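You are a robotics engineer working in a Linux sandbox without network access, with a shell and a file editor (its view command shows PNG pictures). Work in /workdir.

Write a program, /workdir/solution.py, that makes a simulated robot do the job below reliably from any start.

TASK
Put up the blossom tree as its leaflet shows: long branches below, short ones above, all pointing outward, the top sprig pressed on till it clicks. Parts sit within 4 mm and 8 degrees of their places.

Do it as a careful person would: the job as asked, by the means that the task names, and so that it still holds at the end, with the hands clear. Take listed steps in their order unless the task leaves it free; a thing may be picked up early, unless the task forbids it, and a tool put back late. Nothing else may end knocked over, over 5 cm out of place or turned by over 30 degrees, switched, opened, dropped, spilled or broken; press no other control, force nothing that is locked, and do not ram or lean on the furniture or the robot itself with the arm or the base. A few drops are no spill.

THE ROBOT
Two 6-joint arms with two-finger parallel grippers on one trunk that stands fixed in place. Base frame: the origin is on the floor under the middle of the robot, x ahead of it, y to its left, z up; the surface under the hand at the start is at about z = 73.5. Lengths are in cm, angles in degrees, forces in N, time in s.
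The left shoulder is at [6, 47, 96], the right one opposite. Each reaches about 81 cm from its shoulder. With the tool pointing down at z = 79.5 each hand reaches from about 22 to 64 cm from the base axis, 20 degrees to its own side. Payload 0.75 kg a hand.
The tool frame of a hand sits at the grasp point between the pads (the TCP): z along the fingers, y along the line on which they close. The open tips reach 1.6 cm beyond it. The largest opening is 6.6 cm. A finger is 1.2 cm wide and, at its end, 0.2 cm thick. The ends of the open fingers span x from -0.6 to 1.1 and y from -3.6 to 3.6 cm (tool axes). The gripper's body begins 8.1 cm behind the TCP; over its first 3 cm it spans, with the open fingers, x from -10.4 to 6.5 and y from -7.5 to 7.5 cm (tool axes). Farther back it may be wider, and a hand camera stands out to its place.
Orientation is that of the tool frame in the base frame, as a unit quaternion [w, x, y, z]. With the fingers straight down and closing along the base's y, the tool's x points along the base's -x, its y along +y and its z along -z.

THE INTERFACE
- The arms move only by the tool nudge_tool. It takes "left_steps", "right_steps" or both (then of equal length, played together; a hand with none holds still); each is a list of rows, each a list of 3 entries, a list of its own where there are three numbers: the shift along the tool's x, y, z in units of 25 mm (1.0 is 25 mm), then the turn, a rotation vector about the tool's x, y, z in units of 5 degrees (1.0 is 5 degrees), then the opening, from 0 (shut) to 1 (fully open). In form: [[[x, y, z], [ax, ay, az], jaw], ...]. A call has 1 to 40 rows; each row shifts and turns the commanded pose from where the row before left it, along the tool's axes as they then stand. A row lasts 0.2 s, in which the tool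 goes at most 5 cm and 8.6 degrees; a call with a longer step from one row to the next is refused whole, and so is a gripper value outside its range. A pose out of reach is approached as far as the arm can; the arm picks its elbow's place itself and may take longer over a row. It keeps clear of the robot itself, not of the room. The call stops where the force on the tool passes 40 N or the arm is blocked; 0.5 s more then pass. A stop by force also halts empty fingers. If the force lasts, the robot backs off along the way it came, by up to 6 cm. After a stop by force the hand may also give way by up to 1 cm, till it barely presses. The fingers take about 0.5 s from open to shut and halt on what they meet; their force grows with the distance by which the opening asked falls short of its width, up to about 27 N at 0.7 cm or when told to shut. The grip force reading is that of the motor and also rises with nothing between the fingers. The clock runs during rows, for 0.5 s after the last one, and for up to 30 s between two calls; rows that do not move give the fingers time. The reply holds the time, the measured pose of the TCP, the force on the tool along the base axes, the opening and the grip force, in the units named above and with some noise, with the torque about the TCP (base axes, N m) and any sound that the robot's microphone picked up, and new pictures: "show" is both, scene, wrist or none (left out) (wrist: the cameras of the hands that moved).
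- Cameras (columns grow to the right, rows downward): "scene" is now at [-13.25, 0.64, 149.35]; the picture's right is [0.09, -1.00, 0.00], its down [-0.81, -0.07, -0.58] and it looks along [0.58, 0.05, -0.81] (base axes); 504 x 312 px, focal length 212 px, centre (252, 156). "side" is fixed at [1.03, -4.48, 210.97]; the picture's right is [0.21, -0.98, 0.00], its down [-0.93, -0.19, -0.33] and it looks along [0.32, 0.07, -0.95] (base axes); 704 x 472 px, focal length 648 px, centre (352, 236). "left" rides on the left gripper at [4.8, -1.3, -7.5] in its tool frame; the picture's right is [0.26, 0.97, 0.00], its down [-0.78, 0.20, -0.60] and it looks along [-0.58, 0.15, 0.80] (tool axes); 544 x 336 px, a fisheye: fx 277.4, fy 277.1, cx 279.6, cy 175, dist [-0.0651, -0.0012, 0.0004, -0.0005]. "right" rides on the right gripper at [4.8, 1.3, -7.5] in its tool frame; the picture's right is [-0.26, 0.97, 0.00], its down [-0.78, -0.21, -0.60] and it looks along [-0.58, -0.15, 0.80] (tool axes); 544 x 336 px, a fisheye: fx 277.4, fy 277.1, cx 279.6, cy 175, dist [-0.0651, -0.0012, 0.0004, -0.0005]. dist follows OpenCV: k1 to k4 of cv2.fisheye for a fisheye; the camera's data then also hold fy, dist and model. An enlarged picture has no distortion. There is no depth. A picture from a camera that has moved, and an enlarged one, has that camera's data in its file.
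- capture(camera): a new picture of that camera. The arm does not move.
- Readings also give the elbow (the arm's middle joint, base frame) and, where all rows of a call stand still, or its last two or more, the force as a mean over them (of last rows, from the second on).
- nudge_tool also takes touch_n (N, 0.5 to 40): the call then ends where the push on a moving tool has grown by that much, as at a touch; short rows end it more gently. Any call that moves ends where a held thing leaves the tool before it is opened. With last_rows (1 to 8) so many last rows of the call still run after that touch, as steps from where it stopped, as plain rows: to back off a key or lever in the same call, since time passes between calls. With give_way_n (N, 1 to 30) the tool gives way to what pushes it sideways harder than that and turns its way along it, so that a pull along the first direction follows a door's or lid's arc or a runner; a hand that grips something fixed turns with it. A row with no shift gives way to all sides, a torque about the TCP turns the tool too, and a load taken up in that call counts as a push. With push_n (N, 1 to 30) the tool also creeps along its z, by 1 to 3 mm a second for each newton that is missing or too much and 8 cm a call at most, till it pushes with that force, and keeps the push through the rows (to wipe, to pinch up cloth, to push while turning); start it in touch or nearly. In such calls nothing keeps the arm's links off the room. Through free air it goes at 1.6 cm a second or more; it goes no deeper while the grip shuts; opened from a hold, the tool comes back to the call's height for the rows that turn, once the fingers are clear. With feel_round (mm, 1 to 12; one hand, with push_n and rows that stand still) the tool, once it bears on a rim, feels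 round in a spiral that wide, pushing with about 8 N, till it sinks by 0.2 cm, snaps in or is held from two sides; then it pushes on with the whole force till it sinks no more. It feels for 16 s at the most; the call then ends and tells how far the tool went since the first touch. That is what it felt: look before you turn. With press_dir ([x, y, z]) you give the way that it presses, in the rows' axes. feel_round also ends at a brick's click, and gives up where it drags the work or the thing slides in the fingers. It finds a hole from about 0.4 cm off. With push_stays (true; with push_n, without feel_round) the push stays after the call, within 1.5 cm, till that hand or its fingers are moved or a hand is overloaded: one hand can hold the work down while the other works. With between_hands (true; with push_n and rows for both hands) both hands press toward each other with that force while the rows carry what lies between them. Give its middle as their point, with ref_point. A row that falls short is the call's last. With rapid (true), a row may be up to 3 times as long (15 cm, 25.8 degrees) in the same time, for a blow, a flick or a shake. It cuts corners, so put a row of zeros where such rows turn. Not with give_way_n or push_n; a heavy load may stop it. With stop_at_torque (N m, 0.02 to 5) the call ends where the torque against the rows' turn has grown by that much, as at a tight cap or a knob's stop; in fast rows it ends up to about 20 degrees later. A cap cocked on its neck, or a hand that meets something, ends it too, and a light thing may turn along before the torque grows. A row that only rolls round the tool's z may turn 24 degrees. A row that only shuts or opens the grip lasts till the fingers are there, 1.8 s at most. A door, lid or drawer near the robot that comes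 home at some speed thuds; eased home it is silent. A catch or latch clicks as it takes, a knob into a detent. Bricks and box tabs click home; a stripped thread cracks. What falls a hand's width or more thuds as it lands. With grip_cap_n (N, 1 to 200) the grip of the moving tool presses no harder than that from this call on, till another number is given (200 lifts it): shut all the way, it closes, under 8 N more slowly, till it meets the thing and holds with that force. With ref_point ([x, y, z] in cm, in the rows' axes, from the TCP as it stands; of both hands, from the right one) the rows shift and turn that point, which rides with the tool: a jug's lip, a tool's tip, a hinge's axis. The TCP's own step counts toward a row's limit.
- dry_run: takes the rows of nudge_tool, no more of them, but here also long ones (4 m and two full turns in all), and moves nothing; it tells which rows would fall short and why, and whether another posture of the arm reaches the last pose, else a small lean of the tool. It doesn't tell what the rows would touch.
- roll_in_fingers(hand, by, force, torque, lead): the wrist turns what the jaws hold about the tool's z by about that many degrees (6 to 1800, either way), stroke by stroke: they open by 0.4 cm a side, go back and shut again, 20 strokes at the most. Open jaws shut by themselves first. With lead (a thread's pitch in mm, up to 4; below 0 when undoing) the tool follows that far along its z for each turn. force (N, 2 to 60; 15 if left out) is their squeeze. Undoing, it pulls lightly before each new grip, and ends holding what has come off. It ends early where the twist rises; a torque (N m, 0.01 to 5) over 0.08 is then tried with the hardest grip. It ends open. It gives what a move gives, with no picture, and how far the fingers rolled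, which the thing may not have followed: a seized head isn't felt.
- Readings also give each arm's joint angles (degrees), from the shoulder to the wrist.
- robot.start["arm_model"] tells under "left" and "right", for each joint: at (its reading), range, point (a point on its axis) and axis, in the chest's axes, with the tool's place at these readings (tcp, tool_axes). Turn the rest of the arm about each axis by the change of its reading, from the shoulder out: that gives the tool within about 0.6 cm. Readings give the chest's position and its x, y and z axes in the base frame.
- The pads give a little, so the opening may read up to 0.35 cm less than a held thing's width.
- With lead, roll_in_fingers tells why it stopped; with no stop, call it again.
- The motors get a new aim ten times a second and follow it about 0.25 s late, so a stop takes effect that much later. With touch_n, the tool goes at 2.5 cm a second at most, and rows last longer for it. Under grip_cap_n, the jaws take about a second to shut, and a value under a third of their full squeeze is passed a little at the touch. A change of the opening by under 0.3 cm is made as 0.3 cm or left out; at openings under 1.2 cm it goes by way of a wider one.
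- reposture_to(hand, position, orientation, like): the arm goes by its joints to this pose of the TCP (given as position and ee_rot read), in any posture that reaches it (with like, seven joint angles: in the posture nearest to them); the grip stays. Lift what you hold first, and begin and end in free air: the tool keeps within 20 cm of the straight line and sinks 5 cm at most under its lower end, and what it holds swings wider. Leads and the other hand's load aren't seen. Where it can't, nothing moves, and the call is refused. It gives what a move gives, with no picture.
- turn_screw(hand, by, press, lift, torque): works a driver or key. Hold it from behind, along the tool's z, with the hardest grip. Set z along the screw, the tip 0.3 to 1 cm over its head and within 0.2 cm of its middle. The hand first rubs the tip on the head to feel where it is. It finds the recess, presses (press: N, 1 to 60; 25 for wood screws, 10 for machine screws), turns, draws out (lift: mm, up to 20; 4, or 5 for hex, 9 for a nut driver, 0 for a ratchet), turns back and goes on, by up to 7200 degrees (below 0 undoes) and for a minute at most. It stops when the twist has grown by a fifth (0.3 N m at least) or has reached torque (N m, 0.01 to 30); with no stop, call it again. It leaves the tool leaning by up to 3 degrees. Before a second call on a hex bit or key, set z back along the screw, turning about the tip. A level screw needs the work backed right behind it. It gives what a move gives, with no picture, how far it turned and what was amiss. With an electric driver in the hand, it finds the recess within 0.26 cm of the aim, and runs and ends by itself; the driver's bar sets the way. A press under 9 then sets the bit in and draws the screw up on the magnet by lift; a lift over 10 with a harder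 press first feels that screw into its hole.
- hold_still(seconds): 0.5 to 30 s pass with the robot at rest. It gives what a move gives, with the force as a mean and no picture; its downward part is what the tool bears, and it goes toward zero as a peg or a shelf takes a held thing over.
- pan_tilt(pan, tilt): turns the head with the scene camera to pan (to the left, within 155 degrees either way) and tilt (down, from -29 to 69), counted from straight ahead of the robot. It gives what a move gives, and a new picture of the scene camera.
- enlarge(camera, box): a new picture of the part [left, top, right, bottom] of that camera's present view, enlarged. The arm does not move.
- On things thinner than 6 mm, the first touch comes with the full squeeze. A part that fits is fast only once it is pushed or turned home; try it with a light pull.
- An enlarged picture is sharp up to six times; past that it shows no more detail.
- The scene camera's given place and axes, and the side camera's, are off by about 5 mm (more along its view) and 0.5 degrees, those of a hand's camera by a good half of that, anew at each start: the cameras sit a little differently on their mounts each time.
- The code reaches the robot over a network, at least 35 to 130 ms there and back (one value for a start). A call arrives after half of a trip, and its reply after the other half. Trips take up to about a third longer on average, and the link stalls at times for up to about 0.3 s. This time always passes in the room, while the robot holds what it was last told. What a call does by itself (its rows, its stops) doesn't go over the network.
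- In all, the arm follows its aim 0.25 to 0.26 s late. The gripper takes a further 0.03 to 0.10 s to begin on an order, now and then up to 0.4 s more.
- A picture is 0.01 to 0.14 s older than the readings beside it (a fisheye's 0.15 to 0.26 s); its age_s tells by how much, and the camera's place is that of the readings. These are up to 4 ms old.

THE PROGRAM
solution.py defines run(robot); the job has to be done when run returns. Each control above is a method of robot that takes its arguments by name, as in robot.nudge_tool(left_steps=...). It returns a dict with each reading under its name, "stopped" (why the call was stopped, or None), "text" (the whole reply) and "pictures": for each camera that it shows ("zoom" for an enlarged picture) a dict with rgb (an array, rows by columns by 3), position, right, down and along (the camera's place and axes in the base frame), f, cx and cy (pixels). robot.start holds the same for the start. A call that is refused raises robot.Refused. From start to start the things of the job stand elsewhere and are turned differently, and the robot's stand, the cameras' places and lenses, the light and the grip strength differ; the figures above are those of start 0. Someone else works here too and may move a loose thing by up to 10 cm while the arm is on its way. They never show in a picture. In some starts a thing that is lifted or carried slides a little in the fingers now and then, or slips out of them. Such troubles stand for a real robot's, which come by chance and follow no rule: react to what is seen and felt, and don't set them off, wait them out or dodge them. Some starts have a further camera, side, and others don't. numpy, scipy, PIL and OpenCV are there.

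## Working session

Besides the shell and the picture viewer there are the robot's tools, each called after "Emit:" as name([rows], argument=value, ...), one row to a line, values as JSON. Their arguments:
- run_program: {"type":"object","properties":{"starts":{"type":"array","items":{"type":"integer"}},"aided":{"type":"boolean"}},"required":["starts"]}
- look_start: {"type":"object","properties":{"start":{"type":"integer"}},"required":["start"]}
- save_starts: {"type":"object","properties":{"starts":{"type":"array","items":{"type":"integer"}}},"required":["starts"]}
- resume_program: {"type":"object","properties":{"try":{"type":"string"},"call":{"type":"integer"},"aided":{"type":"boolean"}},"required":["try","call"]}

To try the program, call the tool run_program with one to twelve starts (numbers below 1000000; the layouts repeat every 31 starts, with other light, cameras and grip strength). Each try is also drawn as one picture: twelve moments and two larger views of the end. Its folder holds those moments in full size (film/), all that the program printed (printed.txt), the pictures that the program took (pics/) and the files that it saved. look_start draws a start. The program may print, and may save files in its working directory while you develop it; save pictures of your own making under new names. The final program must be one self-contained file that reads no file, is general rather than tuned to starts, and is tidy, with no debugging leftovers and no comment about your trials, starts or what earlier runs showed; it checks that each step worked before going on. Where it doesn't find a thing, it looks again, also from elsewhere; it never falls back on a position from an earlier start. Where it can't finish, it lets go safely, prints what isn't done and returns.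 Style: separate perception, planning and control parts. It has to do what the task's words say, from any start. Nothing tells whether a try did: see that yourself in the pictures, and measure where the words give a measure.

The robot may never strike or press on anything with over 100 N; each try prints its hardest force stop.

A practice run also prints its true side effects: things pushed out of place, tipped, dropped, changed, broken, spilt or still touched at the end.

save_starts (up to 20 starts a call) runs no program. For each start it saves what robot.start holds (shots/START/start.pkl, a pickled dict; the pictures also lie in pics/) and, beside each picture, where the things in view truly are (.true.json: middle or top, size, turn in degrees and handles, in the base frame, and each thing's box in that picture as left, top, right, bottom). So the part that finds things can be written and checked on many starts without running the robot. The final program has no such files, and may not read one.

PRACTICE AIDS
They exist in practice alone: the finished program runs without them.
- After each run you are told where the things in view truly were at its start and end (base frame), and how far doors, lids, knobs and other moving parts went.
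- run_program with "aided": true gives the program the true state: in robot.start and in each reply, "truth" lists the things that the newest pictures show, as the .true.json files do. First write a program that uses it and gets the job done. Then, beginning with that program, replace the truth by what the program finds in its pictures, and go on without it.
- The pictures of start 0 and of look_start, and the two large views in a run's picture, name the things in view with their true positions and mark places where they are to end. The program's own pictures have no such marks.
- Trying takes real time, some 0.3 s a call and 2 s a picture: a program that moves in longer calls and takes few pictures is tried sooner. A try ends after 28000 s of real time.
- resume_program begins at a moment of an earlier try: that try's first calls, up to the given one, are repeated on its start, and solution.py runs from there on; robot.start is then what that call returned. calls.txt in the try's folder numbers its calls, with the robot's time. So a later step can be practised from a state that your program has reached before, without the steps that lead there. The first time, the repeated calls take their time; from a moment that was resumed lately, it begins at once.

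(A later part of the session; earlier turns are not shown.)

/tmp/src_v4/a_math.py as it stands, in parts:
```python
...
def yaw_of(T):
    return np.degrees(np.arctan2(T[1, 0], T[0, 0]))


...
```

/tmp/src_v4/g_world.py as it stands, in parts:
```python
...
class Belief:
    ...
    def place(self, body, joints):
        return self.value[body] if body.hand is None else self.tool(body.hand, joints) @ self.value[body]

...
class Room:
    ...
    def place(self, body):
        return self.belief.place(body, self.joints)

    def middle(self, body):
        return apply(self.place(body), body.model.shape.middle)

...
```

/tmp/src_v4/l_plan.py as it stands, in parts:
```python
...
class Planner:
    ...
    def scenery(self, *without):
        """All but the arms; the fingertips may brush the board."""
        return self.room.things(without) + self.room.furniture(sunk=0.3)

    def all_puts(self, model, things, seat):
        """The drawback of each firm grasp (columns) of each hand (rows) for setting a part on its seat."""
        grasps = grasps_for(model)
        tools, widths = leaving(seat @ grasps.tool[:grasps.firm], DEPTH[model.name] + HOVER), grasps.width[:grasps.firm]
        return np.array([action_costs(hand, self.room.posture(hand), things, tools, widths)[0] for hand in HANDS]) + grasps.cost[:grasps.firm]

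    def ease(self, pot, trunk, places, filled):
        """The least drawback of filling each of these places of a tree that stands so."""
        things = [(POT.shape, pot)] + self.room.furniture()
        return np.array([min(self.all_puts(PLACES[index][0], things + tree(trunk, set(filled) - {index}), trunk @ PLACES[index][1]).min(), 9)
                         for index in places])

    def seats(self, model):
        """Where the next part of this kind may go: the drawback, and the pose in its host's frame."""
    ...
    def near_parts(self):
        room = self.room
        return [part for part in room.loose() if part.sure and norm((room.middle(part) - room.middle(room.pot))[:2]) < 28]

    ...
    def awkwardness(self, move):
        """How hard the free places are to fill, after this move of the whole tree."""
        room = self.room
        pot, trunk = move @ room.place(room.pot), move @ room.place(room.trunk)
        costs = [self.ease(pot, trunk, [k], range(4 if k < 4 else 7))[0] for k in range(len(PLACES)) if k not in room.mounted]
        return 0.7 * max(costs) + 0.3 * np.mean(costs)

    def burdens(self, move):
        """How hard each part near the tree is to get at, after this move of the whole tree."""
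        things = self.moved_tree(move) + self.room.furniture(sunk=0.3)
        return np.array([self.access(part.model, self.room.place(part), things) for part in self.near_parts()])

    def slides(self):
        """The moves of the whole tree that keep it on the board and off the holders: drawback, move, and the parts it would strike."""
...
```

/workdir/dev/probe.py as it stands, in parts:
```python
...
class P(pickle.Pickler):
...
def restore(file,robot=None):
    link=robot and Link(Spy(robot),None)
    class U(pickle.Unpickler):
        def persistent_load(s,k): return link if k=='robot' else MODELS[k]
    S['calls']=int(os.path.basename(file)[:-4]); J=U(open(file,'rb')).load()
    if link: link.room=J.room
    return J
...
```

Emit:
run_program(starts=[9,11,12,14,15,16,34,39])

```text
start 9: the program ran to its end; ended at 977 s after 544 calls; force stops 0; side effects: none; picture: runs/026_start9/film.png
truly, at the start (base frame, cm): blue glazed pot middle [51.6, 4.8, 77.1], turned 95.0 degrees; tree trunk middle [31.8, -1.6, 82.9], turned -87.0 degrees; long branch middle [28.8, 18.2, 78.8], turned 93.0 degrees; long branch middle [38.0, 18.7, 78.8], turned 93.0 degrees; long branch middle [47.2, 19.1, 78.8], turned 93.0 degrees; long branch middle [58.0, 24.4, 75.6], turned 98.0 degrees; short branch middle [60.4, -24.4, 76.4], turned 59.0 degrees; short branch middle [36.9, -33.2, 75.5], turned -39.0 degrees; short branch middle [56.6, -12.2, 76.4], turned 44.0 degrees; top sprig middle [39.5, -10.8, 75.5], turned -9.0 degrees; blossom tree work board middle [55.3, -0.4, 75.4], turned -87.0 degrees; blossom tree leaflet middle [75.2, 0.6, 87.7], turned -87.0 degrees
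truly, at the end (base frame, cm): blue glazed pot middle [51.6, 4.7, 77.1], turned 96.0 degrees; tree trunk middle [51.6, 4.7, 85.0], turned -173.0 degrees; long branch middle [45.3, -3.6, 87.2], turned -128.0 degrees; long branch middle [59.8, -1.7, 86.4], turned -38.0 degrees; long branch middle [43.3, 11.0, 86.6], turned 142.0 degrees; long branch middle [57.9, 13.0, 87.4], turned 52.0 degrees; short branch middle [54.1, -0.7, 92.3], turned -63.0 degrees; short branch middle [53.1, 10.5, 91.9], turned 77.0 degrees; short branch middle [45.6, 4.1, 91.5], turned -173.0 degrees; top sprig middle [51.4, 4.9, 95.8], turned 135.0 degrees
Setback: the fingers missed the long.
DONE
off 0.00/0.0 0.00/0.0 0.00/0.0 0.00/0.0 0.00/0.0 0.00/0.0 0.00/0.0 0.00/0.0 cpu 137 wall 1183

start 11: the program ran to its end; ended at 1074 s after 595 calls; force stops 0; side effects: none; picture: runs/026_start11/film.png
truly, at the start (base frame, cm): blue glazed pot middle [54.2, -9.9, 77.1], turned -90.0 degrees; tree trunk middle [36.6, -4.0, 82.7], turned -67.0 degrees; long branch middle [34.7, 10.0, 78.8], turned 90.0 degrees; long branch middle [43.9, 10.0, 78.8], turned 90.0 degrees; long branch middle [53.1, 10.0, 78.8], turned 90.0 degrees; long branch middle [61.5, 10.4, 77.0], turned -96.0 degrees; short branch middle [32.6, -28.7, 76.4], turned -161.0 degrees; short branch middle [38.2, -23.9, 76.4], turned -16.0 degrees; short branch middle [56.7, -31.1, 76.4], turned 49.0 degrees; top sprig middle [63.9, -27.4, 75.5], turned 3.0 degrees; blossom tree work board middle [60.2, -9.9, 75.4], turned -90.0 degrees
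truly, at the end (base frame, cm): blue glazed pot middle [54.2, -9.9, 77.1], turned -90.0 degrees; tree trunk middle [54.2, -9.9, 85.0], turned -91.0 degrees; long branch middle [47.0, -2.5, 87.4], turned 134.0 degrees; long branch middle [61.7, -2.7, 86.4], turned 44.0 degrees; long branch middle [46.8, -17.2, 86.6], turned -136.0 degrees; long branch middle [61.5, -17.4, 87.2], turned -46.0 degrees; short branch middle [59.9, -8.2, 92.3], turned 19.0 degrees; short branch middle [48.7, -7.6, 91.9], turned 159.0 degrees; short branch middle [53.9, -15.9, 91.5], turned -91.0 degrees; top sprig middle [54.4, -9.7, 95.8], turned 50.0 degrees
truly, parts that move: red gift box left front ear turns from 90 (shut) to 0 (open) degrees: -0 at the start, -0 to -0 on the way, -0 at the end; red gift box front wall turns from 90 (shut) to 0 (open) degrees: 0 at the start, 0 to 0 on the way, 0 at the end; red gift box right front ear turns from 90 (shut) to 0 (open) degrees: -0 at the start, -0 to -0 on the way, -0 at the end
Setback: the right arm can't reach that far.
DONE
off 0.00/0.0 0.00/0.0 0.00/0.0 0.00/0.0 0.00/0.0 0.00/0.0 0.00/0.0 0.00/0.0 cpu 144 wall 1319

start 12: the program ran to its end; ended at 1592 s after 1078 calls; force stops 0; side effects: none; picture: runs/026_start12/film.png
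truly, at the start (base frame, cm): blue glazed pot middle [48.5, 0.8, 77.1], turned 91.0 degrees; tree trunk middle [32.8, -0.5, 82.7], turned 69.0 degrees; long branch middle [33.5, 32.6, 75.1], turned -149.0 degrees; long branch middle [39.7, 14.1, 78.8], turned 90.0 degrees; long branch middle [48.9, 14.2, 78.8], turned 90.0 degrees; long branch middle [58.1, 14.3, 78.8], turned 90.0 degrees; short branch middle [50.2, -19.5, 76.0], turned -46.0 degrees; short branch middle [44.0, -13.4, 76.4], turned 13.0 degrees; short branch middle [51.6, -39.9, 75.1], turned -55.0 degrees; top sprig middle [62.3, -17.1, 75.5], turned 93.0 degrees; blossom tree work board middle [56.2, -5.7, 75.4], turned -90.0 degrees; blossom tree leaflet middle [76.1, -5.5, 87.7], turned -90.0 degrees
truly, at the end (base frame, cm): blue glazed pot middle [48.5, 0.8, 77.1], turned 91.0 degrees; tree trunk middle [48.4, 0.7, 85.0], turned -179.0 degrees; long branch middle [41.3, -6.8, 87.2], turned -134.0 degrees; long branch middle [55.6, 8.3, 87.4], turned 46.0 degrees; long branch middle [56.0, -6.4, 86.4], turned -44.0 degrees; long branch middle [40.9, 7.9, 86.6], turned 136.0 degrees; short branch middle [42.5, 0.8, 91.5], turned -179.0 degrees; short branch middle [50.4, -4.9, 92.3], turned -69.0 degrees; short branch middle [50.6, 6.3, 91.9], turned 71.0 degrees; top sprig middle [63.3, -1.6, 75.5], turned -170.0 degrees
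Setback: the trunk or its seat has moved.
Setback: the left hand was held up on its way.
Setback: the right hand was held up on its way.
Setback: the right hand was held up on its way.
Setback: the right arm can't reach that far.
Setback: the sprig is not where it was.
Setback: the fingers missed the sprig.
Setback: no sprig can be got at.
Setback: no sprig can be got at.
Setback: no sprig can be got at.
Setback: no sprig can be got at.
Setback: no sprig can be got at.
Setback: no sprig can be got at.
Setback: no sprig can be got at.
Setback: no sprig can be got at.
Setback: no sprig can be got at.
Setback: no sprig can be got at.
Setback: no sprig can be got at.
Setback: no sprig can be got at.
Setback: no sprig can be got at.
Setback: no sprig can be got at.
Setback: no sprig can be got at.
Setback: no sprig can be got at.
Setback: no sprig can be got at.
Setback: no sprig can be got at.
Setback: no sprig can be got at.
Setback: no sprig can be got at.
Setback: no sprig can be got at.
Setback: no sprig can be got at.
Setback: no sprig can be got at.
Giving up too many attempts
Not mounted: sprig
off 0.00/0.0 0.00/0.0 0.00/0.0 0.00/0.0 0.00/0.0 0.00/0.0 0.00/0.0 cpu 312 wall 1964

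start 14: the program ran to its end; ended at 1462 s after 802 calls; force stops 0; side effects: none; picture: runs/026_start14/film.png
truly, at the start (base frame, cm): blue glazed pot middle [50.6, 6.5, 77.1], turned 75.0 degrees; tree trunk middle [34.1, -3.3, 82.7], turned -8.0 degrees; long branch middle [30.9, 21.5, 76.5], turned 77.0 degrees; long branch middle [40.4, 23.7, 78.8], turned 88.0 degrees; long branch middle [49.6, 23.4, 78.8], turned 88.0 degrees; long branch middle [60.6, 30.3, 75.4], turned 41.0 degrees; short branch middle [33.8, -19.2, 76.4], turned 125.0 degrees; short branch middle [39.2, 8.4, 76.4], turned 115.0 degrees; short branch middle [50.2, -36.5, 75.0], turned 17.0 degrees; top sprig middle [52.1, -14.7, 75.5], turned -37.0 degrees; blossom tree work board middle [56.0, 3.2, 75.4], turned -92.0 degrees
truly, at the end (base frame, cm): blue glazed pot middle [50.9, 6.3, 77.1], turned 74.0 degrees; tree trunk middle [50.9, 6.4, 85.0], turned 164.0 degrees; long branch middle [56.0, -2.7, 86.4], turned -61.0 degrees; long branch middle [59.9, 11.5, 87.4], turned 29.0 degrees; long branch middle [45.8, 15.4, 86.6], turned 119.0 degrees; long branch middle [41.8, 1.2, 87.2], turned -151.0 degrees; short branch middle [51.1, 0.4, 92.3], turned -86.0 degrees; short branch middle [45.2, 8.2, 91.5], turned 164.0 degrees; short branch middle [54.6, 11.1, 91.9], turned 54.0 degrees; top sprig middle [51.1, 6.4, 95.8], turned 13.0 degrees
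Setback: the right hand's camera has seen too little.
Setback: the fingers missed the trunk.
Setback: the fingers missed the long.
DONE
off 0.00/0.0 0.00/0.0 0.00/0.0 0.00/0.0 0.00/0.0 0.00/0.0 0.00/0.0 0.00/0.0 cpu 349 wall 1750

start 15: the program ran to its end; ended at 955 s after 524 calls; force stops 0; side effects: none; picture: runs/026_start15/film.png
truly, at the start (base frame, cm): blue glazed pot middle [53.8, -0.9, 77.1], turned -90.0 degrees; tree trunk middle [40.6, -6.4, 82.7], turned -4.0 degrees; long branch middle [34.4, 19.0, 78.8], turned 90.0 degrees; long branch middle [43.6, 19.0, 78.8], turned 90.0 degrees; long branch middle [52.8, 19.0, 78.8], turned 90.0 degrees; long branch middle [67.1, 32.6, 75.1], turned -56.0 degrees; short branch middle [50.0, -33.4, 74.9], turned 168.0 degrees; short branch middle [41.4, -34.3, 75.5], turned 100.0 degrees; short branch middle [31.4, -0.3, 75.9], turned 131.0 degrees; top sprig middle [60.3, -12.9, 75.5], turned 79.0 degrees; blossom tree work board middle [59.8, -1.0, 75.4], turned -90.0 degrees
truly, at the end (base frame, cm): blue glazed pot middle [50.6, 1.6, 77.1], turned -71.0 degrees; tree trunk middle [50.6, 1.7, 85.0], turned 19.0 degrees; long branch middle [55.2, 11.0, 87.2], turned 64.0 degrees; long branch middle [46.1, -7.7, 87.4], turned -116.0 degrees; long branch middle [41.2, 6.2, 86.4], turned 154.0 degrees; long branch middle [60.0, -2.9, 86.6], turned -26.0 degrees; short branch middle [56.3, 3.4, 91.5], turned 19.0 degrees; short branch middle [47.0, 6.4, 92.3], turned 129.0 degrees; short branch middle [50.3, -4.3, 91.9], turned -91.0 degrees; top sprig middle [50.5, 1.9, 95.8], turned 100.0 degrees
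truly, parts that move: red gift box front wall turns from 90 (shut) to 0 (open) degrees: 0 at the start, 0 to 0 on the way, 0 at the end; red gift box right front ear turns from 90 (shut) to 0 (open) degrees: -0 at the start, -0 to -0 on the way, -0 at the end; red gift box left front ear turns from 90 (shut) to 0 (open) degrees: -0 at the start, -0 to -0 on the way, -0 at the end
DONE
off 0.00/0.0 0.00/0.0 0.00/0.0 0.00/0.0 0.00/0.0 0.00/0.0 0.00/0.0 0.00/0.0 cpu 170 wall 1188

start 16: the program ran to its end; ended at 3181 s after 1578 calls; force stops 0; side effects: none; picture: runs/026_start16/film.png
truly, at the start (base frame, cm): blue glazed pot middle [61.3, -14.6, 77.1], turned -23.0 degrees; tree trunk middle [40.4, -10.2, 82.7], turned 11.0 degrees; long branch middle [36.0, 16.6, 78.8], turned 88.0 degrees; long branch middle [46.0, 20.8, 75.6], turned 103.0 degrees; long branch middle [54.4, 16.0, 78.8], turned 88.0 degrees; long branch middle [54.8, 27.9, 75.1], turned -36.0 degrees; short branch middle [32.6, -30.0, 76.3], turned -29.0 degrees; short branch middle [52.8, 1.7, 76.4], turned 86.0 degrees; short branch middle [36.7, 1.3, 76.4], turned 38.0 degrees; top sprig middle [50.9, -32.1, 75.2], turned -26.0 degrees; blossom tree work board middle [60.9, -4.1, 75.4], turned -92.0 degrees
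truly, at the end (base frame, cm): blue glazed pot middle [61.3, -14.6, 77.1], turned -23.0 degrees; tree trunk middle [61.3, -14.5, 85.0], turned -23.0 degrees; long branch middle [51.7, -18.5, 87.4], turned -158.0 degrees; long branch middle [57.3, -4.9, 86.4], turned 112.0 degrees; long branch middle [43.8, 18.4, 76.0], turned 163.0 degrees; long branch middle [65.3, -24.2, 86.6], turned -68.0 degrees; short branch middle [32.6, -30.0, 76.3], turned -30.0 degrees; short branch middle [52.8, 1.7, 76.4], turned 86.0 degrees; short branch middle [36.7, 1.3, 76.4], turned 38.0 degrees; top sprig middle [50.9, -32.2, 75.2], turned -26.0 degrees
truly, parts that move: red gift box front wall turns from 90 (shut) to 0 (open) degrees: 0 at the start, 0 to 0 on the way, 0 at the end; red gift box left front ear turns from 90 (shut) to 0 (open) degrees: -0 at the start, -0 to -0 on the way, -0 at the end; red gift box right front ear turns from 90 (shut) to 0 (open) degrees: -0 at the start, -0 to -0 on the way, -0 at the end
Giving up too many attempts
Not mounted: long, short, short, short, sprig
off 0.00/0.0 0.00/0.0 0.00/0.0 cpu 853 wall 3523

start 34: the program ran to its end; ended at 899 s after 503 calls; force stops 0; side effects: none; picture: runs/026_start34/film.png
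truly, at the start (base frame, cm): blue glazed pot middle [47.0, 2.4, 77.1], turned -12.0 degrees; tree trunk middle [33.6, 4.0, 82.9], turned -92.0 degrees; long branch middle [37.7, 19.9, 77.1], turned 96.0 degrees; long branch middle [41.5, 23.6, 78.8], turned 88.0 degrees; long branch middle [50.7, 23.3, 78.8], turned 88.0 degrees; long branch middle [55.8, 21.2, 77.1], turned -99.0 degrees; short branch middle [43.6, -27.8, 75.5], turned -137.0 degrees; short branch middle [62.0, -7.1, 76.4], turned -3.0 degrees; short branch middle [44.2, -19.3, 76.4], turned 2.0 degrees; top sprig middle [31.0, -6.0, 75.5], turned 63.0 degrees; blossom tree work board middle [57.1, 3.1, 75.4], turned -92.0 degrees
truly, at the end (base frame, cm): blue glazed pot middle [47.1, 2.3, 77.1], turned -8.0 degrees; tree trunk middle [47.1, 2.3, 85.0], turned 174.0 degrees; long branch middle [53.7, -5.8, 86.4], turned -51.0 degrees; long branch middle [40.5, 10.4, 86.6], turned 129.0 degrees; long branch middle [55.1, 8.9, 87.4], turned 39.0 degrees; long branch middle [39.0, -4.3, 87.2], turned -141.0 degrees; short branch middle [49.9, 7.6, 91.9], turned 64.0 degrees; short branch middle [41.2, 3.1, 91.5], turned 174.0 degrees; short branch middle [48.3, -3.5, 92.3], turned -76.0 degrees; top sprig middle [47.1, 2.6, 95.8], turned 92.0 degrees
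DONE
off 0.00/0.0 0.00/0.0 0.00/0.0 0.00/0.0 0.00/0.0 0.00/0.0 0.00/0.0 0.00/0.0 cpu 139 wall 1104

start 39: the program ran to its end; ended at 812 s after 486 calls; force stops 0; side effects: none; picture: runs/026_start39/film.png
truly, at the start (base frame, cm): blue glazed pot middle [48.8, 1.7, 77.1], turned 136.0 degrees; tree trunk middle [34.2, 1.2, 82.9], turned -88.0 degrees; long branch middle [31.6, 21.1, 78.8], turned 92.0 degrees; long branch middle [40.8, 21.3, 78.8], turned 92.0 degrees; long branch middle [50.0, 21.6, 78.8], turned 92.0 degrees; long branch middle [64.8, 7.7, 76.0], turned -111.0 degrees; short branch middle [35.6, -18.7, 76.4], turned 13.0 degrees; short branch middle [34.6, -24.4, 75.5], turned 133.0 degrees; short branch middle [46.4, -14.7, 76.2], turned 143.0 degrees; top sprig middle [59.4, -18.4, 75.5], turned 12.0 degrees; blossom tree work board middle [57.7, 1.9, 75.4], turned -88.0 degrees
truly, at the end (base frame, cm): blue glazed pot middle [48.8, 1.7, 77.1], turned 136.0 degrees; tree trunk middle [48.8, 1.7, 85.0], turned 46.0 degrees; long branch middle [38.4, 1.5, 86.4], turned -179.0 degrees; long branch middle [59.2, 1.9, 86.6], turned 1.0 degrees; long branch middle [48.6, 12.1, 87.2], turned 91.0 degrees; long branch middle [49.0, -8.7, 87.4], turned -89.0 degrees; short branch middle [43.4, 4.3, 92.3], turned 156.0 degrees; short branch middle [53.1, 5.8, 91.5], turned 46.0 degrees; short branch middle [51.2, -3.8, 91.9], turned -64.0 degrees; top sprig middle [48.6, 1.9, 95.8], turned 123.0 degrees
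Setback: the short is not home yet.
DONE
off 0.00/0.0 0.00/0.0 0.00/0.0 0.00/0.0 0.00/0.0 0.00/0.0 0.00/0.0 0.00/0.0 cpu 127 wall 1041
```

```bash
cd /workdir; grep -E "SETBACK|pick_up|draw_out|hand_over|insert|lay_down|slide_tree|push_in|revisit|search|heard|press |shut|^\S+ \S+ +slide|force" runs/026_start12/log.txt | cut -c1-130 | awk '/no sprig can/{n++} n<2' | head -120
```

```text
[84 199s] pick_up trunk right site0 cost 0.3
[89 222s]  slide fetch [ 0.03 -0.    0.05] 0.3d F [-0.7, 2.4, 1.9]
[90 224s]  shut right 2.08 33.3
[91 225s]  slide pick_up [-0.42 -0.01  0.21] 0.6d F [-0.2, 0.1, -5.2]
[93 225s] insert trunk  [35 41 68 67 53 88]
[99 244s]   SETBACK the trunk or its seat has moved
[100 246s]  shut right 2.02 32.7
[115 259s] insert trunk  [ 37  43  55  45  59 108]
[139 292s] pick_up long left site0 cost 25.8
[143 304s]  force left [-14.4, 7.1, 2.1] follow
[143 304s]  slide fetch [ 0.02 -0.1  -0.01] 0.3d F [-14.4, 7.1, 2.1]
[144 307s]  shut left 1.33 9.9
[144 307s]  draw_out long
[145 308s]   force left [16.5, -7.9, -5.3] follow
[147 311s]   force left [20.8, -13.3, -12.4] follow
[147 311s]   SETBACK the left hand was held up on its way
[150 315s]   force left [14.9, -7.1, -3.2] follow
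[167 339s] pick_up long left site0 cost 27.2
[172 353s]  slide fetch [0.08 0.05 0.01] 0.3d F [-12.8, 7.5, 2.1]
[173 356s]  shut left 1.33 9.7
[173 356s]  draw_out long
[175 359s]   force left [14.9, -7.1, -3.9] follow
[179 364s]   shut left 1.27 33.2
[181 364s] lay_down long
[192 394s] pick_up long left site0 cost 24.3
[198 411s]  slide fetch [ 0.01  0.06 -0.05] 0.3d F [-0.1, 0.0, 2.1]
[199 414s]  shut left 1.33 10.2
[199 414s]  draw_out long
[205 421s]   shut left 1.29 32.9
[207 421s] lay_down long
[217 444s] pick_up long left site0 cost 24.4
[222 461s]  slide fetch [-0.11 -0.02 -0.01] 0.3d F [-7.2, 4.2, 2.8]
[223 464s]  shut left 1.33 10.3
[223 464s]  draw_out long
[229 471s]   shut left 1.27 33.1
[231 471s] lay_down long
[241 497s] pick_up long right site0 cost 4.5
[245 515s]  slide fetch [ 0.03 -0.08 -0.06] 0.2d F [-4.7, -4.5, 2.6]
[246 516s]  shut right 1.27 33.1
[249 518s] hand_over long site3 [ 67  43  72 -23  30  52] [ 27  25 142 134  66  93]
[256 535s]  slide fetch [ 0.02  0.01 -0.07] 0.2d F [-3.2, 3.0, 2.6]
[257 536s]  shut left 0.85 33.0
[262 540s] insert long  [ 32  40  99 144  47  96]
[284 564s] pick_up long left site2 cost 1.3
[288 578s]  slide fetch [-0.11 -0.14 -0.06] 0.2d F [1.5, -1.5, 1.8]
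[289 579s]  shut left 0.9 32.5
[292 581s] insert long  [ 59  50  45 -21  67 116]
[299 600s]   force left [8.9, -13.3, 0.2] follow
[299 600s]   slide enter [-0.04  0.4   0.46] 0.8d F [8.9, -13.3, 0.2]
[308 611s]   slide enter [-0.03 -0.37 -0.39] 0.8d F [1.1, -2.2, 5.8]
[312 614s]   slide enter [0.04 0.24 0.42] 0.6d F [-1.2, 0.0, -3.9]
[330 627s] pick_up long left site2 cost 1.3
[335 642s]  slide fetch [ 0.08 -0.03  0.17] 0.3d F [1.8, -2.5, 1.7]
[336 644s]  shut left 0.9 33.2
[339 645s] insert long  [ 34  41  68  41  70 -16]
[363 676s] pick_up long left site2 cost 11.1
[367 685s]  slide fetch [-0.05  0.04 -0.01] 0.7d F [-7.8, 2.5, 3.2]
[368 686s]  shut left 0.9 32.9
[371 688s] hand_over long site1 [  15   43   78   83   92 -139] [ 41  41  62  73  44 -10]
[378 707s]  slide fetch [-0.06 -0.02 -0.04] 0.2d F [-8.8, -9.5, 0.1]
[379 709s]  shut right 0.68 33.9
[384 712s] hand_over long site0 [40 38 63 39 29  9] [  22   35   82   89   55 -131]
[391 724s]  slide fetch [ 0.07 -0.01 -0.12] 0.1d F [-9.2, 4.2, 1.1]
[392 725s]  shut left 1.27 32.8
[397 729s] hand_over long site3 [  32   47   49   66   87 -153] [27 39 66 71 81 76]
[404 746s]  slide fetch [ 0.01  0.02 -0.03] 0.2d F [-8.9, -5.5, 0.8]
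[405 747s]  shut right 1.03 33.3
[407 750s]  slide let_go [ 0.25 -0.41  0.09] 0.1d F [-9.5, 4.2, -1.2]
[410 750s] insert long  [ 27  49  83 117  58 -58]
[434 780s] pick_up short right site1 cost 4.2
[438 791s]  slide fetch [-0.11 -0.08 -0.09] 0.2d F [-3.4, -2.3, 4.6]
[439 792s]  shut right 0.68 33.2
[442 794s] hand_over short site0 [  35   18  107   27   44 -152] [ 78  47  83  66 -45  25]
[450 821s]  slide fetch [ 0.06 -0.05 -0.1 ] 0.1d F [-2.7, 9.7, 3.4]
[451 822s]  shut left 1.27 32.5
[456 825s] insert short  [ 45  47  42  11  64 156]
[471 850s]   force left [10.7, -12.2, 1.1] settle
[481 858s] pick_up short right site1 cost 6.7
[485 867s]  slide fetch [ 0.04  0.09 -0.16] 0.3d F [-8.3, -0.9, 7.5]
[486 869s]  shut right 0.68 32.7
[489 870s] hand_over short site2 [  21   15  123   68   62 -113] [ 64  37  96 -10 -31  93]
[496 887s]  slide fetch [-0.19  0.1  -0.08] 0.4d F [-4.3, 6.5, 2.1]
[497 888s]  shut left 1.32 33.0
[502 892s] insert short  [ 57  38  65 -49  62 145]
[526 923s] pick_up short right site1 cost 15.4
[531 936s]  force right [-23.7, -12.7, 26.5] follow
[531 936s]  SETBACK the right hand was held up on its way
[531 936s]  slide fetch [-0.14  0.01 -0.83] 0.4d F [-23.7, -12.7, 26.5]
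[556 980s] pick_up short right site1 cost 16.5
[560 991s]  force right [-21.6, -13.2, 23.1] follow
[560 991s]  SETBACK the right hand was held up on its way
[560 991s]  slide fetch [-0.06 -0.14 -0.91] 0.8d F [-21.6, -13.2, 23.1]
[576 1008s] pick_up short right site1 cost 17.7
[580 1021s]  force right [-16.7, -9.7, 16.2] follow
[580 1021s]  slide fetch [ 0.06  0.16 -0.43] 0.4d F [-16.7, -9.7, 16.2]
[581 1022s]  shut right 0.69 33.1
[588 1032s] hand_over short site0 [ 33  25 111  53  67 -64] [ 79  33  85 -53  36  -5]
[596 1056s]  slide fetch [-0.   -0.    0.03] 0.4d F [-3.1, 7.8, 1.4]
[597 1057s]  shut left 1.27 32.5
[602 1060s] hand_over short site2 [  73   54   62  -91   26 -136] [ 39  -5 129   7  29 -71]
[609 1081s]  slide fetch [0.02 0.01 0.  ] 0.2d F [-4.2, -3.0, 1.6]
[610 1082s]  shut right 0.92 33.0
[615 1085s] insert short  [42 50 36 26 84 51]
[624 1098s]   SETBACK the right arm can't reach that far
[625 1100s]  shut right 0.92 32.9
[642 1134s] hand_over short site1 [ 51  38  74 -93 -44 -54] [ 17   6 132  90  68  94]
[649 1154s]  slide fetch [-0.06  0.09 -0.07] 0.1d F [-3.2, 2.5, 1.4]
[650 1155s]  shut left 0.69 33.5
[655 1158s] hand_over short site2 [ 28  23 118  99  72 101] [  45   29   77 -122  -53  -19]
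[662 1178s]  slide fetch [-0.12  0.04 -0.05] 0.1d F [-4.6, -6.9, 1.1]
[663 1180s]  shut right 0.94 33.4
[668 1183s] insert short  [  43   49   37 -154  -82 -130]
[680 1201s]   force right [11.7, 13.3, 0.9] settle
[681 1203s]   force right [12.1, 11.8, 1.9] settle
[682 1205s]   force right [14.4, 11.9, 0.8] settle
[692 1213s] pick_up sprig right site0 cost 25.3
[699 1233s]  slide fetch [-0.21  0.09 -0.19] 0.2d F [-6.6, -5.0, 3.7]
[700 1236s]  shut right 1.65 9.7
[703 1238s] lay_down sprig
[716 1278s] pick_up sprig right site0 cost 2.9
```

```bash
cd /workdir && awk -F'[][ ]' '$2>=690 && $2<=800' runs/026_start12/log.txt | cut -c1-170 | head -70
```

```text
[692 1213s]   obs l:tr 46/55 r:tr 39/51 s:tr 74/97 -> trunk 0.02cm 0.4d 
[692 1213s]   obs l:sh 9/10 r:sh 7/8 s:sh 2/2 -> short 0.11cm 1.4d 
[692 1213s]   offset [-0.03 -0.    0.01] [0.  1.4 0.1] F None
[692 1213s] ---- step sprig cpu 210
[692 1213s] seats [0. 0. 0. 0.]
[692 1213s] pick_up sprig right site0 cost 25.3
[695 1226s]  obs r:sp 9/9 -> sprig 0.10cm 0.3d 
[698 1231s]  settle 0.22 0.3d -> 0.13 0.2d in 2
[699 1233s]  slide fetch [-0.21  0.09 -0.19] 0.2d F [-6.6, -5.0, 3.7]
[700 1236s]  shut right 1.65 9.7
[701 1238s]  measure sprig
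[703 1238s]   obs r:sp 8/10 s:sp 0/0 -> sprig 0.30cm 3.3d 
[703 1238s] ---- step sprig cpu 211
[703 1238s] seats [0. 0. 0. 0.]
[703 1238s] best_put inf
[703 1238s] takes inf
[703 1238s] lay_down sprig
[703 1238s]  seats [0. 0. 0. 0.]
[703 1238s]  park left
[709 1266s]  obs r:sp 6/7 s:sp 8/9 -> sprig 0.14cm 1.4d 
[712 1272s] ---- step sprig cpu 213
[712 1272s] inspect sprig
[716 1278s]  parts sp[ 41 -28]/92 sure 1 of 1
[716 1278s] seats [0. 0. 0. 0.]
[716 1278s] pick_up sprig right site0 cost 2.9
[718 1285s]  obs r:sp 0/10 -> sprig LOST
[718 1285s]  obs r:sp 1/2 -> sprig LOST
[718 1285s]  SETBACK the sprig is not where it was
[718 1285s] stand_clear
[718 1285s]  retreat left
[718 1285s]  retreat right
[718 1285s]  park left
[718 1285s]  park right
[719 1288s] survey
[729 1290s]  obs s:po 84/94 -> pot 0.03cm 0.1d 
[729 1290s]  obs s:tr 82/110 -> trunk 0.02cm 0.0d 
[729 1290s]  parts sp[ 45 -26]/91? sure 0 of 1
[729 1290s] ---- step sprig cpu 218
[729 1290s] inspect sprig
[733 1299s]  parts sp[ 46 -26]/92 sure 1 of 1
[733 1299s] seats [0. 0. 0. 0.]
[733 1299s] pick_up sprig right site0 cost 24.6
[735 1305s]  obs r:sp 13/13 -> sprig 0.12cm 0.5d 
[736 1306s]  settle 0.11 0.5d -> 0.11 0.5d in 0
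[737 1308s]  slide fetch [-0.02  0.1   0.1 ] 0.2d F [-0.8, -0.8, 2.8]
[738 1312s]  shut right 1.65 9.9
[739 1313s]  measure sprig
[741 1313s]   obs r:sp 7/8 s:sp 8/8 -> sprig 0.09cm 3.4d 
[741 1313s] ---- step sprig cpu 221
[741 1313s] seats [0. 0. 0. 0.]
[741 1313s] best_put inf
[741 1313s] takes inf
[741 1313s] lay_down sprig
[741 1313s]  seats [0. 0. 0. 0.]
[744 1318s]  obs r:sp 7/8 s:sp 2/2 -> sprig 0.04cm 1.1d 
[747 1323s] ---- step sprig cpu 224
[747 1323s] inspect sprig
[751 1329s]  parts sp[ 48 -30]/92 sure 1 of 1
[751 1329s] seats [0. 0. 0. 0.]
[751 1329s] pick_up sprig right site0 cost 3.3
[753 1334s]  obs r:sp 11/11 -> sprig 0.12cm 0.3d 
[754 1336s]  settle 0.11 0.3d -> 0.11 0.3d in 0
[755 1338s]  slide fetch [ 0.11  0.04 -0.24] 0.3d F [-5.2, -3.0, 4.6]
[756 1341s]  shut right 1.65 10.4
[757 1342s]  measure sprig
[759 1342s]   obs r:sp 4/5 s:sp 0/0 -> sprig 0.03cm 0.9d 
[759 1342s] ---- step sprig cpu 227
[759 1342s] seats [0. 0. 0. 0.]
[759 1342s] best_put 3.0
[759 1342s] insert sprig  [ 60  36  73 -65  46 -93]
```

```bash
cd /workdir && grep -E "SETBACK|pick_up|draw_out|hand_over|insert|lay_down|slide_tree|push_in|revisit|search|heard|press |best_put|takes" runs/026_start16/log.txt | cut -c1-110 | head -90
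```

```text
[72 164s] pick_up trunk right site0 cost 0.8
[78 181s]  slide pick_up [ 0.35 -0.07  0.38] 0.7d F [-0.3, -0.9, -6.5]
[80 181s] best_put 1.8
[80 181s] insert trunk  [ 29  40  55   5  56 -10]
[103 208s] pick_up long left site0 cost 4.8
[111 231s] best_put inf
[111 231s] takes 4.5
[111 231s] hand_over long site3 [ 31  37  84  68  66 -20] [41 41 58 34 64 56]
[123 248s] best_put 2.9
[123 248s] insert long  [ 16  44  99 -26 -55  98]
[146 278s] pick_up long left site0 cost 5.0
[151 297s]  draw_out long
[159 304s] best_put inf
[159 304s] takes 4.5
[159 304s] hand_over long site3 [ 65  41  70 -54  54 134] [ 24  47  90 -85 -80  96]
[171 322s] best_put 1.4
[171 322s] insert long  [ 11  47  93 -72 -79 151]
[194 347s] pick_up long left site2 cost 11.4
[202 365s] best_put inf
[202 365s] takes 10.6
[202 365s] hand_over long site1 [ 22  41 105 116  83 135] [ 39  41  85 -61 -50  60]
[214 385s] best_put inf
[214 385s] takes 7.4
[214 385s] hand_over long site0 [  47   43   66 -135  -45   19] [24 32 91 65 63 31]
[226 404s] best_put inf
[226 404s] takes 4.8
[226 404s] hand_over long site3 [  36   26   84   28   45 -118] [  43   34   76 -133  -35  -58]
[239 433s] best_put 2.4
[239 433s] insert long  [ 42  41  69 -24  33 -44]
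[262 466s] pick_up long left site0 cost 25.1
[267 482s]  draw_out long
[275 489s] best_put inf
[275 489s] takes inf
[275 489s] lay_down long
[286 514s] pick_up long left site0 cost 24.1
[294 530s] best_put inf
[294 530s] takes inf
[294 530s] lay_down long
[304 545s] pick_up long left site0 cost 24.1
[312 562s] best_put inf
[312 562s] takes inf
[312 562s] lay_down long
[322 577s] pick_up long left site0 cost 24.1
[330 595s] best_put inf
[330 595s] takes inf
[330 595s] lay_down long
[340 612s] pick_up long left site0 cost 24.1
[348 627s] best_put inf
[348 627s] takes inf
[348 627s] lay_down long
[358 644s] pick_up long left site0 cost 24.1
[368 665s] best_put inf
[368 665s] takes inf
[368 665s] lay_down long
[378 682s] pick_up long left site0 cost 24.2
[387 702s] best_put inf
[387 702s] takes inf
[387 702s] lay_down long
[398 732s] pick_up long left site0 cost 24.4
[406 751s] best_put inf
[406 751s] takes inf
[406 751s] lay_down long
[416 773s] pick_up long left site2 cost 24.3
[424 789s] best_put inf
[424 789s] takes inf
[424 789s] lay_down long
[434 808s] pick_up long left site2 cost 24.3
[442 824s] best_put inf
[442 824s] takes inf
[442 824s] lay_down long
[452 839s] pick_up long left site2 cost 24.3
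[460 856s] best_put inf
[460 856s] takes inf
[460 856s] lay_down long
[470 877s] pick_up long left site2 cost 24.3
[478 894s] best_put inf
[478 894s] takes inf
[478 894s] lay_down long
[488 911s] pick_up long left site2 cost 24.3
[496 927s] best_put inf
[496 927s] takes inf
[496 927s] lay_down long
[506 945s] pick_up long left site0 cost 24.2
[514 960s] best_put inf
[514 960s] takes inf
[514 960s] lay_down long
[525 984s] pick_up long left site0 cost 24.1
[533 1000s] best_put inf
[533 1000s] takes inf
[533 1000s] lay_down long
```

```bash
cd /workdir && cat > dev/d9.py <<'EOF'
import sys
from probe import *
import probe
probe.log=lambda *a:None
J=restore(sys.argv[1]); R,P=J.room,J.planner; m=R.due()
print('pot',R.middle(R.pot),'mounted',list(R.mounted),'slides',P.slides_left)
pot,trunk=R.place(R.pot),R.place(R.trunk)
print('ease',[P.ease(pot,trunk,[k],range(4 if k<4 else 7))[0].round(1) for k in range(8)],'awk',P.awkwardness(np.eye(4)))
print('ease now',[P.ease(pot,trunk,[k],R.mounted)[0].round(1) for k in range(8)])
for d,seat in P.seats(m)[:3]:
    a=P.all_puts(m,P.scenery(),trunk@seat); print(d,(trunk@seat)[:3,3],a.min(1),np.isfinite(a).sum(1))
print('near',[(p.model.name,R.middle(p).round()) for p in P.near_parts()],P.burdens(np.eye(4)))
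now=P.awkwardness(np.eye(4))
if len(sys.argv)>2:
  for d,move,struck in P.slides():
    print(round(d,1),(move@pot)[:2,3]-pot[:2,3],round(yaw_of(move)),'%.1f'%P.awkwardness(move),[p.model.name for p in struck],P.burdens(move).round())
EOF
dev/py dev/d9.py runs/026_start16/ck/262.pkl 1
```

```text
pot [ 61.2  -14.67  76.98] mounted [3, 2, 1] slides 5
ease [np.int64(9), np.float64(1.0), np.float64(0.5), np.float64(0.8), np.float64(3.4), np.float64(2.0), np.float64(1.5), np.float64(0.5)] awk 7.284131595542892
ease now [np.int64(9), np.float64(1.0), np.float64(0.5), np.float64(0.8), np.float64(1.2), np.float64(1.2), np.float64(1.5), np.float64(0.1)]
0 [ 65.8  -12.71  84.8 ] [inf inf] [0 0]
near [('sprig', array([ 51., -32.,  75.])), ('short', array([53.,  2., 76.]))] [0.41 0.27]
1.3 [0.  4.4] -20 8.6 [] [0. 0.]
1.1 [0.  4.4] 0 7.7 [] [0. 0.]
1.3 [0.  4.4] 20 7.6 [] [0. 0.]
1.3 [-2.2   3.81] -20 7.7 [] [0. 0.]
1.1 [-2.2   3.81] 0 7.3 [] [0. 0.]
1.3 [-2.2   3.81] 20 7.6 [] [ 0. 36.]
2.2 [0. 8.] -20 7.8 [] [0. 0.]
2.0 [0. 8.] 0 7.7 [] [0. 0.]
2.2 [0. 8.] 20 7.6 [] [0. 0.]
2.2 [-4.    6.93] -20 7.7 [] [0. 1.]
2.0 [-4.    6.93] 0 7.7 [] [0. 0.]
2.2 [-4.    6.93] 20 7.2 ['short'] [ 0. 36.]
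```

```bash
cd /workdir && awk -F'[][ ]' '$2>=759 && $2<=850' runs/026_start12/log.txt | cut -c1-170 | head -60
```

```text
[759 1342s]   obs r:sp 4/5 s:sp 0/0 -> sprig 0.03cm 0.9d 
[759 1342s] ---- step sprig cpu 227
[759 1342s] seats [0. 0. 0. 0.]
[759 1342s] best_put 3.0
[759 1342s] insert sprig  [ 60  36  73 -65  46 -93]
[765 1360s]  obs l:sp 5/7 r:sp 4/7 s:sp 0/0 l:tr 48/60 r:tr 32/42 s:tr 3/6 -> sprig 0.34cm 5.5d  trunk 0.03cm 0.1d 
[765 1360s]  offset [-0.11  0.28  1.97] [ 2.2  2.9 -4.8] F [-2.6, -3.8, 1.2]
[765 1360s]  enter sprig 
[769 1362s]   obs l:sp 4/7 r:sp 4/7 s:sp 1/1 l:tr 47/61 r:tr 29/39 s:tr 0/1 -> sprig LOST trunk 0.03cm 0.1d 
[769 1362s]   obs l:sp 4/8 r:sp 5/8 s:sp 1/2 l:tr 47/61 r:tr 29/39 s:tr 0/1 -> sprig LOST trunk 0.03cm 0.1d 
[769 1362s]   offset [-0.06  0.15  1.56] [ 0.5  0.5 -0.1] F [4.4, 8.8, -1.6]
[773 1367s]   obs l:sp 4/7 r:sp 6/8 s:sp 1/2 l:tr 48/60 r:tr 28/39 s:tr 0/1 -> sprig 0.24cm 8.1d  trunk 0.01cm 0.1d 
[773 1367s]   offset [-0.23  0.21  1.52] [-2.3  1.  -7.7] F [3.9, 7.9, -1.3]
[778 1376s]   settle 0.09 0.7d -> 0.07 0.1d in 4
[782 1378s]   obs l:sp 4/7 r:sp 4/8 s:sp 0/0 l:tr 45/57 r:tr 22/32 s:tr 3/3 -> sprig 0.37cm 3.7d  trunk 0.02cm 0.2d 
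[782 1378s]   offset [-0.03 -0.21  0.85] [ 3.4 -0.6  0.2] F [-1.9, -2.7, 5.6]
[782 1378s]  fix sprig 
[783 1381s]   slide push_home [ 1.41 -0.42 -0.5 ] 1.7d F [-0.4, 0.8, 10.4]
[786 1381s]   obs l:sp 5/7 r:sp 6/8 s:sp 1/3 l:tr 46/57 r:tr 25/39 s:tr 0/0 -> sprig 0.16cm 2.1d  trunk 0.21cm 1.6d 
[786 1381s]   offset [ 0.1  -0.35  1.37] [ 1.  -2.6  2.8] F [-0.4, 0.8, 10.4]
[787 1385s]   slide push_home [ 2.01 -0.05 -0.54] 2.5d F [-5.1, -8.2, 12.5]
[790 1385s]   obs l:sp 5/7 r:sp 6/9 s:sp 1/3 l:tr 47/59 r:tr 26/39 s:tr 0/0 -> sprig 0.05cm 1.4d  trunk 0.12cm 1.0d 
[790 1385s]   offset [ 0.06 -0.46  1.63] [-0.  -3.4  1. ] F [-5.1, -8.2, 12.5]
[791 1388s]   slide push_home [ 1.75  0.08 -0.3 ] 1.9d F [-3.2, -6.6, 8.4]
[794 1388s]   obs l:sp 5/7 r:sp 6/9 s:sp 1/1 l:tr 42/58 r:tr 27/42 s:tr 0/0 -> sprig 0.09cm 1.4d  trunk 0.33cm 1.8d 
[794 1388s]   offset [ 0.61 -0.13  1.13] [-1.7 -0.8 -0.4] F [-3.2, -6.6, 8.4]
[795 1391s]   press -5.0 F [5.3, 7.1, 2.7] [47.63  0.73 95.47]
[796 1392s]   press -9.0 F [-1.2, -0.2, 12.4] [47.75  0.76 95.43]
[797 1394s]   shut right 2.02 13.6
[798 1396s]   press -13.0 F [4.2, 9.1, 12.2] [47.66  0.67 95.4 ]
[799 1398s]   shut right 1.99 19.2
[800 1399s]   force right [-0.9, -0.6, 16.2] follow
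[800 1399s]   press -17.0 F [-0.9, -0.6, 16.2] [47.77  0.66 94.47]
[801 1402s]   force right [-1.1, -0.8, 16.9] grip
[801 1402s]   shut right 2.01 19.1
[802 1403s]   force right [-0.2, 3.3, 26.0] follow
[802 1403s]   press -21.0 F [-0.2, 3.3, 26.0] [47.55  0.81 93.62]
[803 1405s]   force right [-0.7, 3.8, 26.1] grip
[803 1405s]   shut right 1.88 24.7
[804 1406s]   force right [-6.2, -5.0, 32.4] follow
[804 1406s]   press -25.0 F [-6.2, -5.0, 32.4] [47.55  0.94 93.57]
[805 1409s]   force right [-6.4, -4.5, 32.5] grip
[805 1409s]   shut right 1.88 25.0
[806 1410s]   force right [-7.4, -4.6, 38.0] follow
[806 1410s]   press -29.0 F [-7.4, -4.6, 38.0] [47.57  1.04 93.54]
[807 1412s]   press -2.0 F [-0.4, 0.9, 3.0] [47.65  0.97 93.57]
[808 1413s]   !! nudge_tool None heard: thud
[812 1415s]   obs l:tr 46/55 r:tr 35/45 s:tr 6/9 -> trunk 0.09cm 0.5d 
[812 1415s]   obs l:sp 6/11 r:sp 8/12 s:sp 2/3 -> sprig 2.19cm 0.3d 
[812 1415s]   offset [-0.    0.01 -2.19] [-0.2  0.   0.2] F None
[812 1415s] ---- step sprig cpu 235
[812 1415s] seats [0. 0. 0. 0.]
[812 1415s] pick_up sprig right site-1R cost 30.9
[814 1418s]  obs r:sp 7/11 -> sprig 0.23cm 1.9d 
[815 1420s]  settle 0.16 0.2d -> 0.16 0.2d in 0
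[816 1421s]  slide fetch [-0.02  0.03 -0.01] 0.1d F [-5.6, -9.6, -0.2]
[817 1427s]  shut right 0.0 25.4
[819 1431s]  SETBACK the fingers missed the sprig
[819 1431s] stand_clear
[819 1431s]  retreat left
```

```bash
cd /workdir && cat dev/mont.py; cd runs/026_start12/ov; ls | awk -F_ '$1>=765 && $1<=812'; python3 - <<'EOF'
import cv2,numpy as np,glob
ims=[cv2.imread(sorted(glob.glob(f'{n:04d}_*sprig*'))[0]) for n in (773,782,786,794,812)]
print([i.shape for i in ims])
ims=[i[40:400,:880] for i in ims]
cv2.imwrite('/tmp/m1.jpg',np.vstack([np.hstack(ims[:2]),np.hstack(ims[2:4])]))
EOF
```

```text
import sys, cv2, numpy as np
def mont(files,out,cols=2,h=None):
    ims=[cv2.imread(f) if isinstance(f,str) else f for f in files]
    if h: ims=[cv2.resize(i,(int(i.shape[1]*h/i.shape[0]),h),interpolation=cv2.INTER_AREA if h<i.shape[0] else cv2.INTER_CUBIC) for i in ims]
    H=max(i.shape[0] for i in ims); W=max(i.shape[1] for i in ims)
    rows=(len(ims)+cols-1)//cols
    M=np.zeros((rows*H,cols*W,3),np.uint8)
    for k,i in enumerate(ims):
        r,c=divmod(k,cols); M[r*H:r*H+i.shape[0],c*W:c*W+i.shape[1]]=i
    cv2.imwrite(out,M)
if __name__=='__main__':
    mont(sys.argv[4:],sys.argv[1],int(sys.argv[2]),int(sys.argv[3]) or None)
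0765_sprig_trunk.jpg
0769_sprig_trunk.jpg
0773_sprig_trunk.jpg
0782_sprig_trunk.jpg
0786_sprig_trunk.jpg
0790_sprig_trunk.jpg
0794_sprig_trunk.jpg
0812_sprig.jpg
0812_trunk.jpg
[(440, 1590, 3), (440, 1590, 3), (440, 1590, 3), (440, 1590, 3), (440, 1590, 3)]
```

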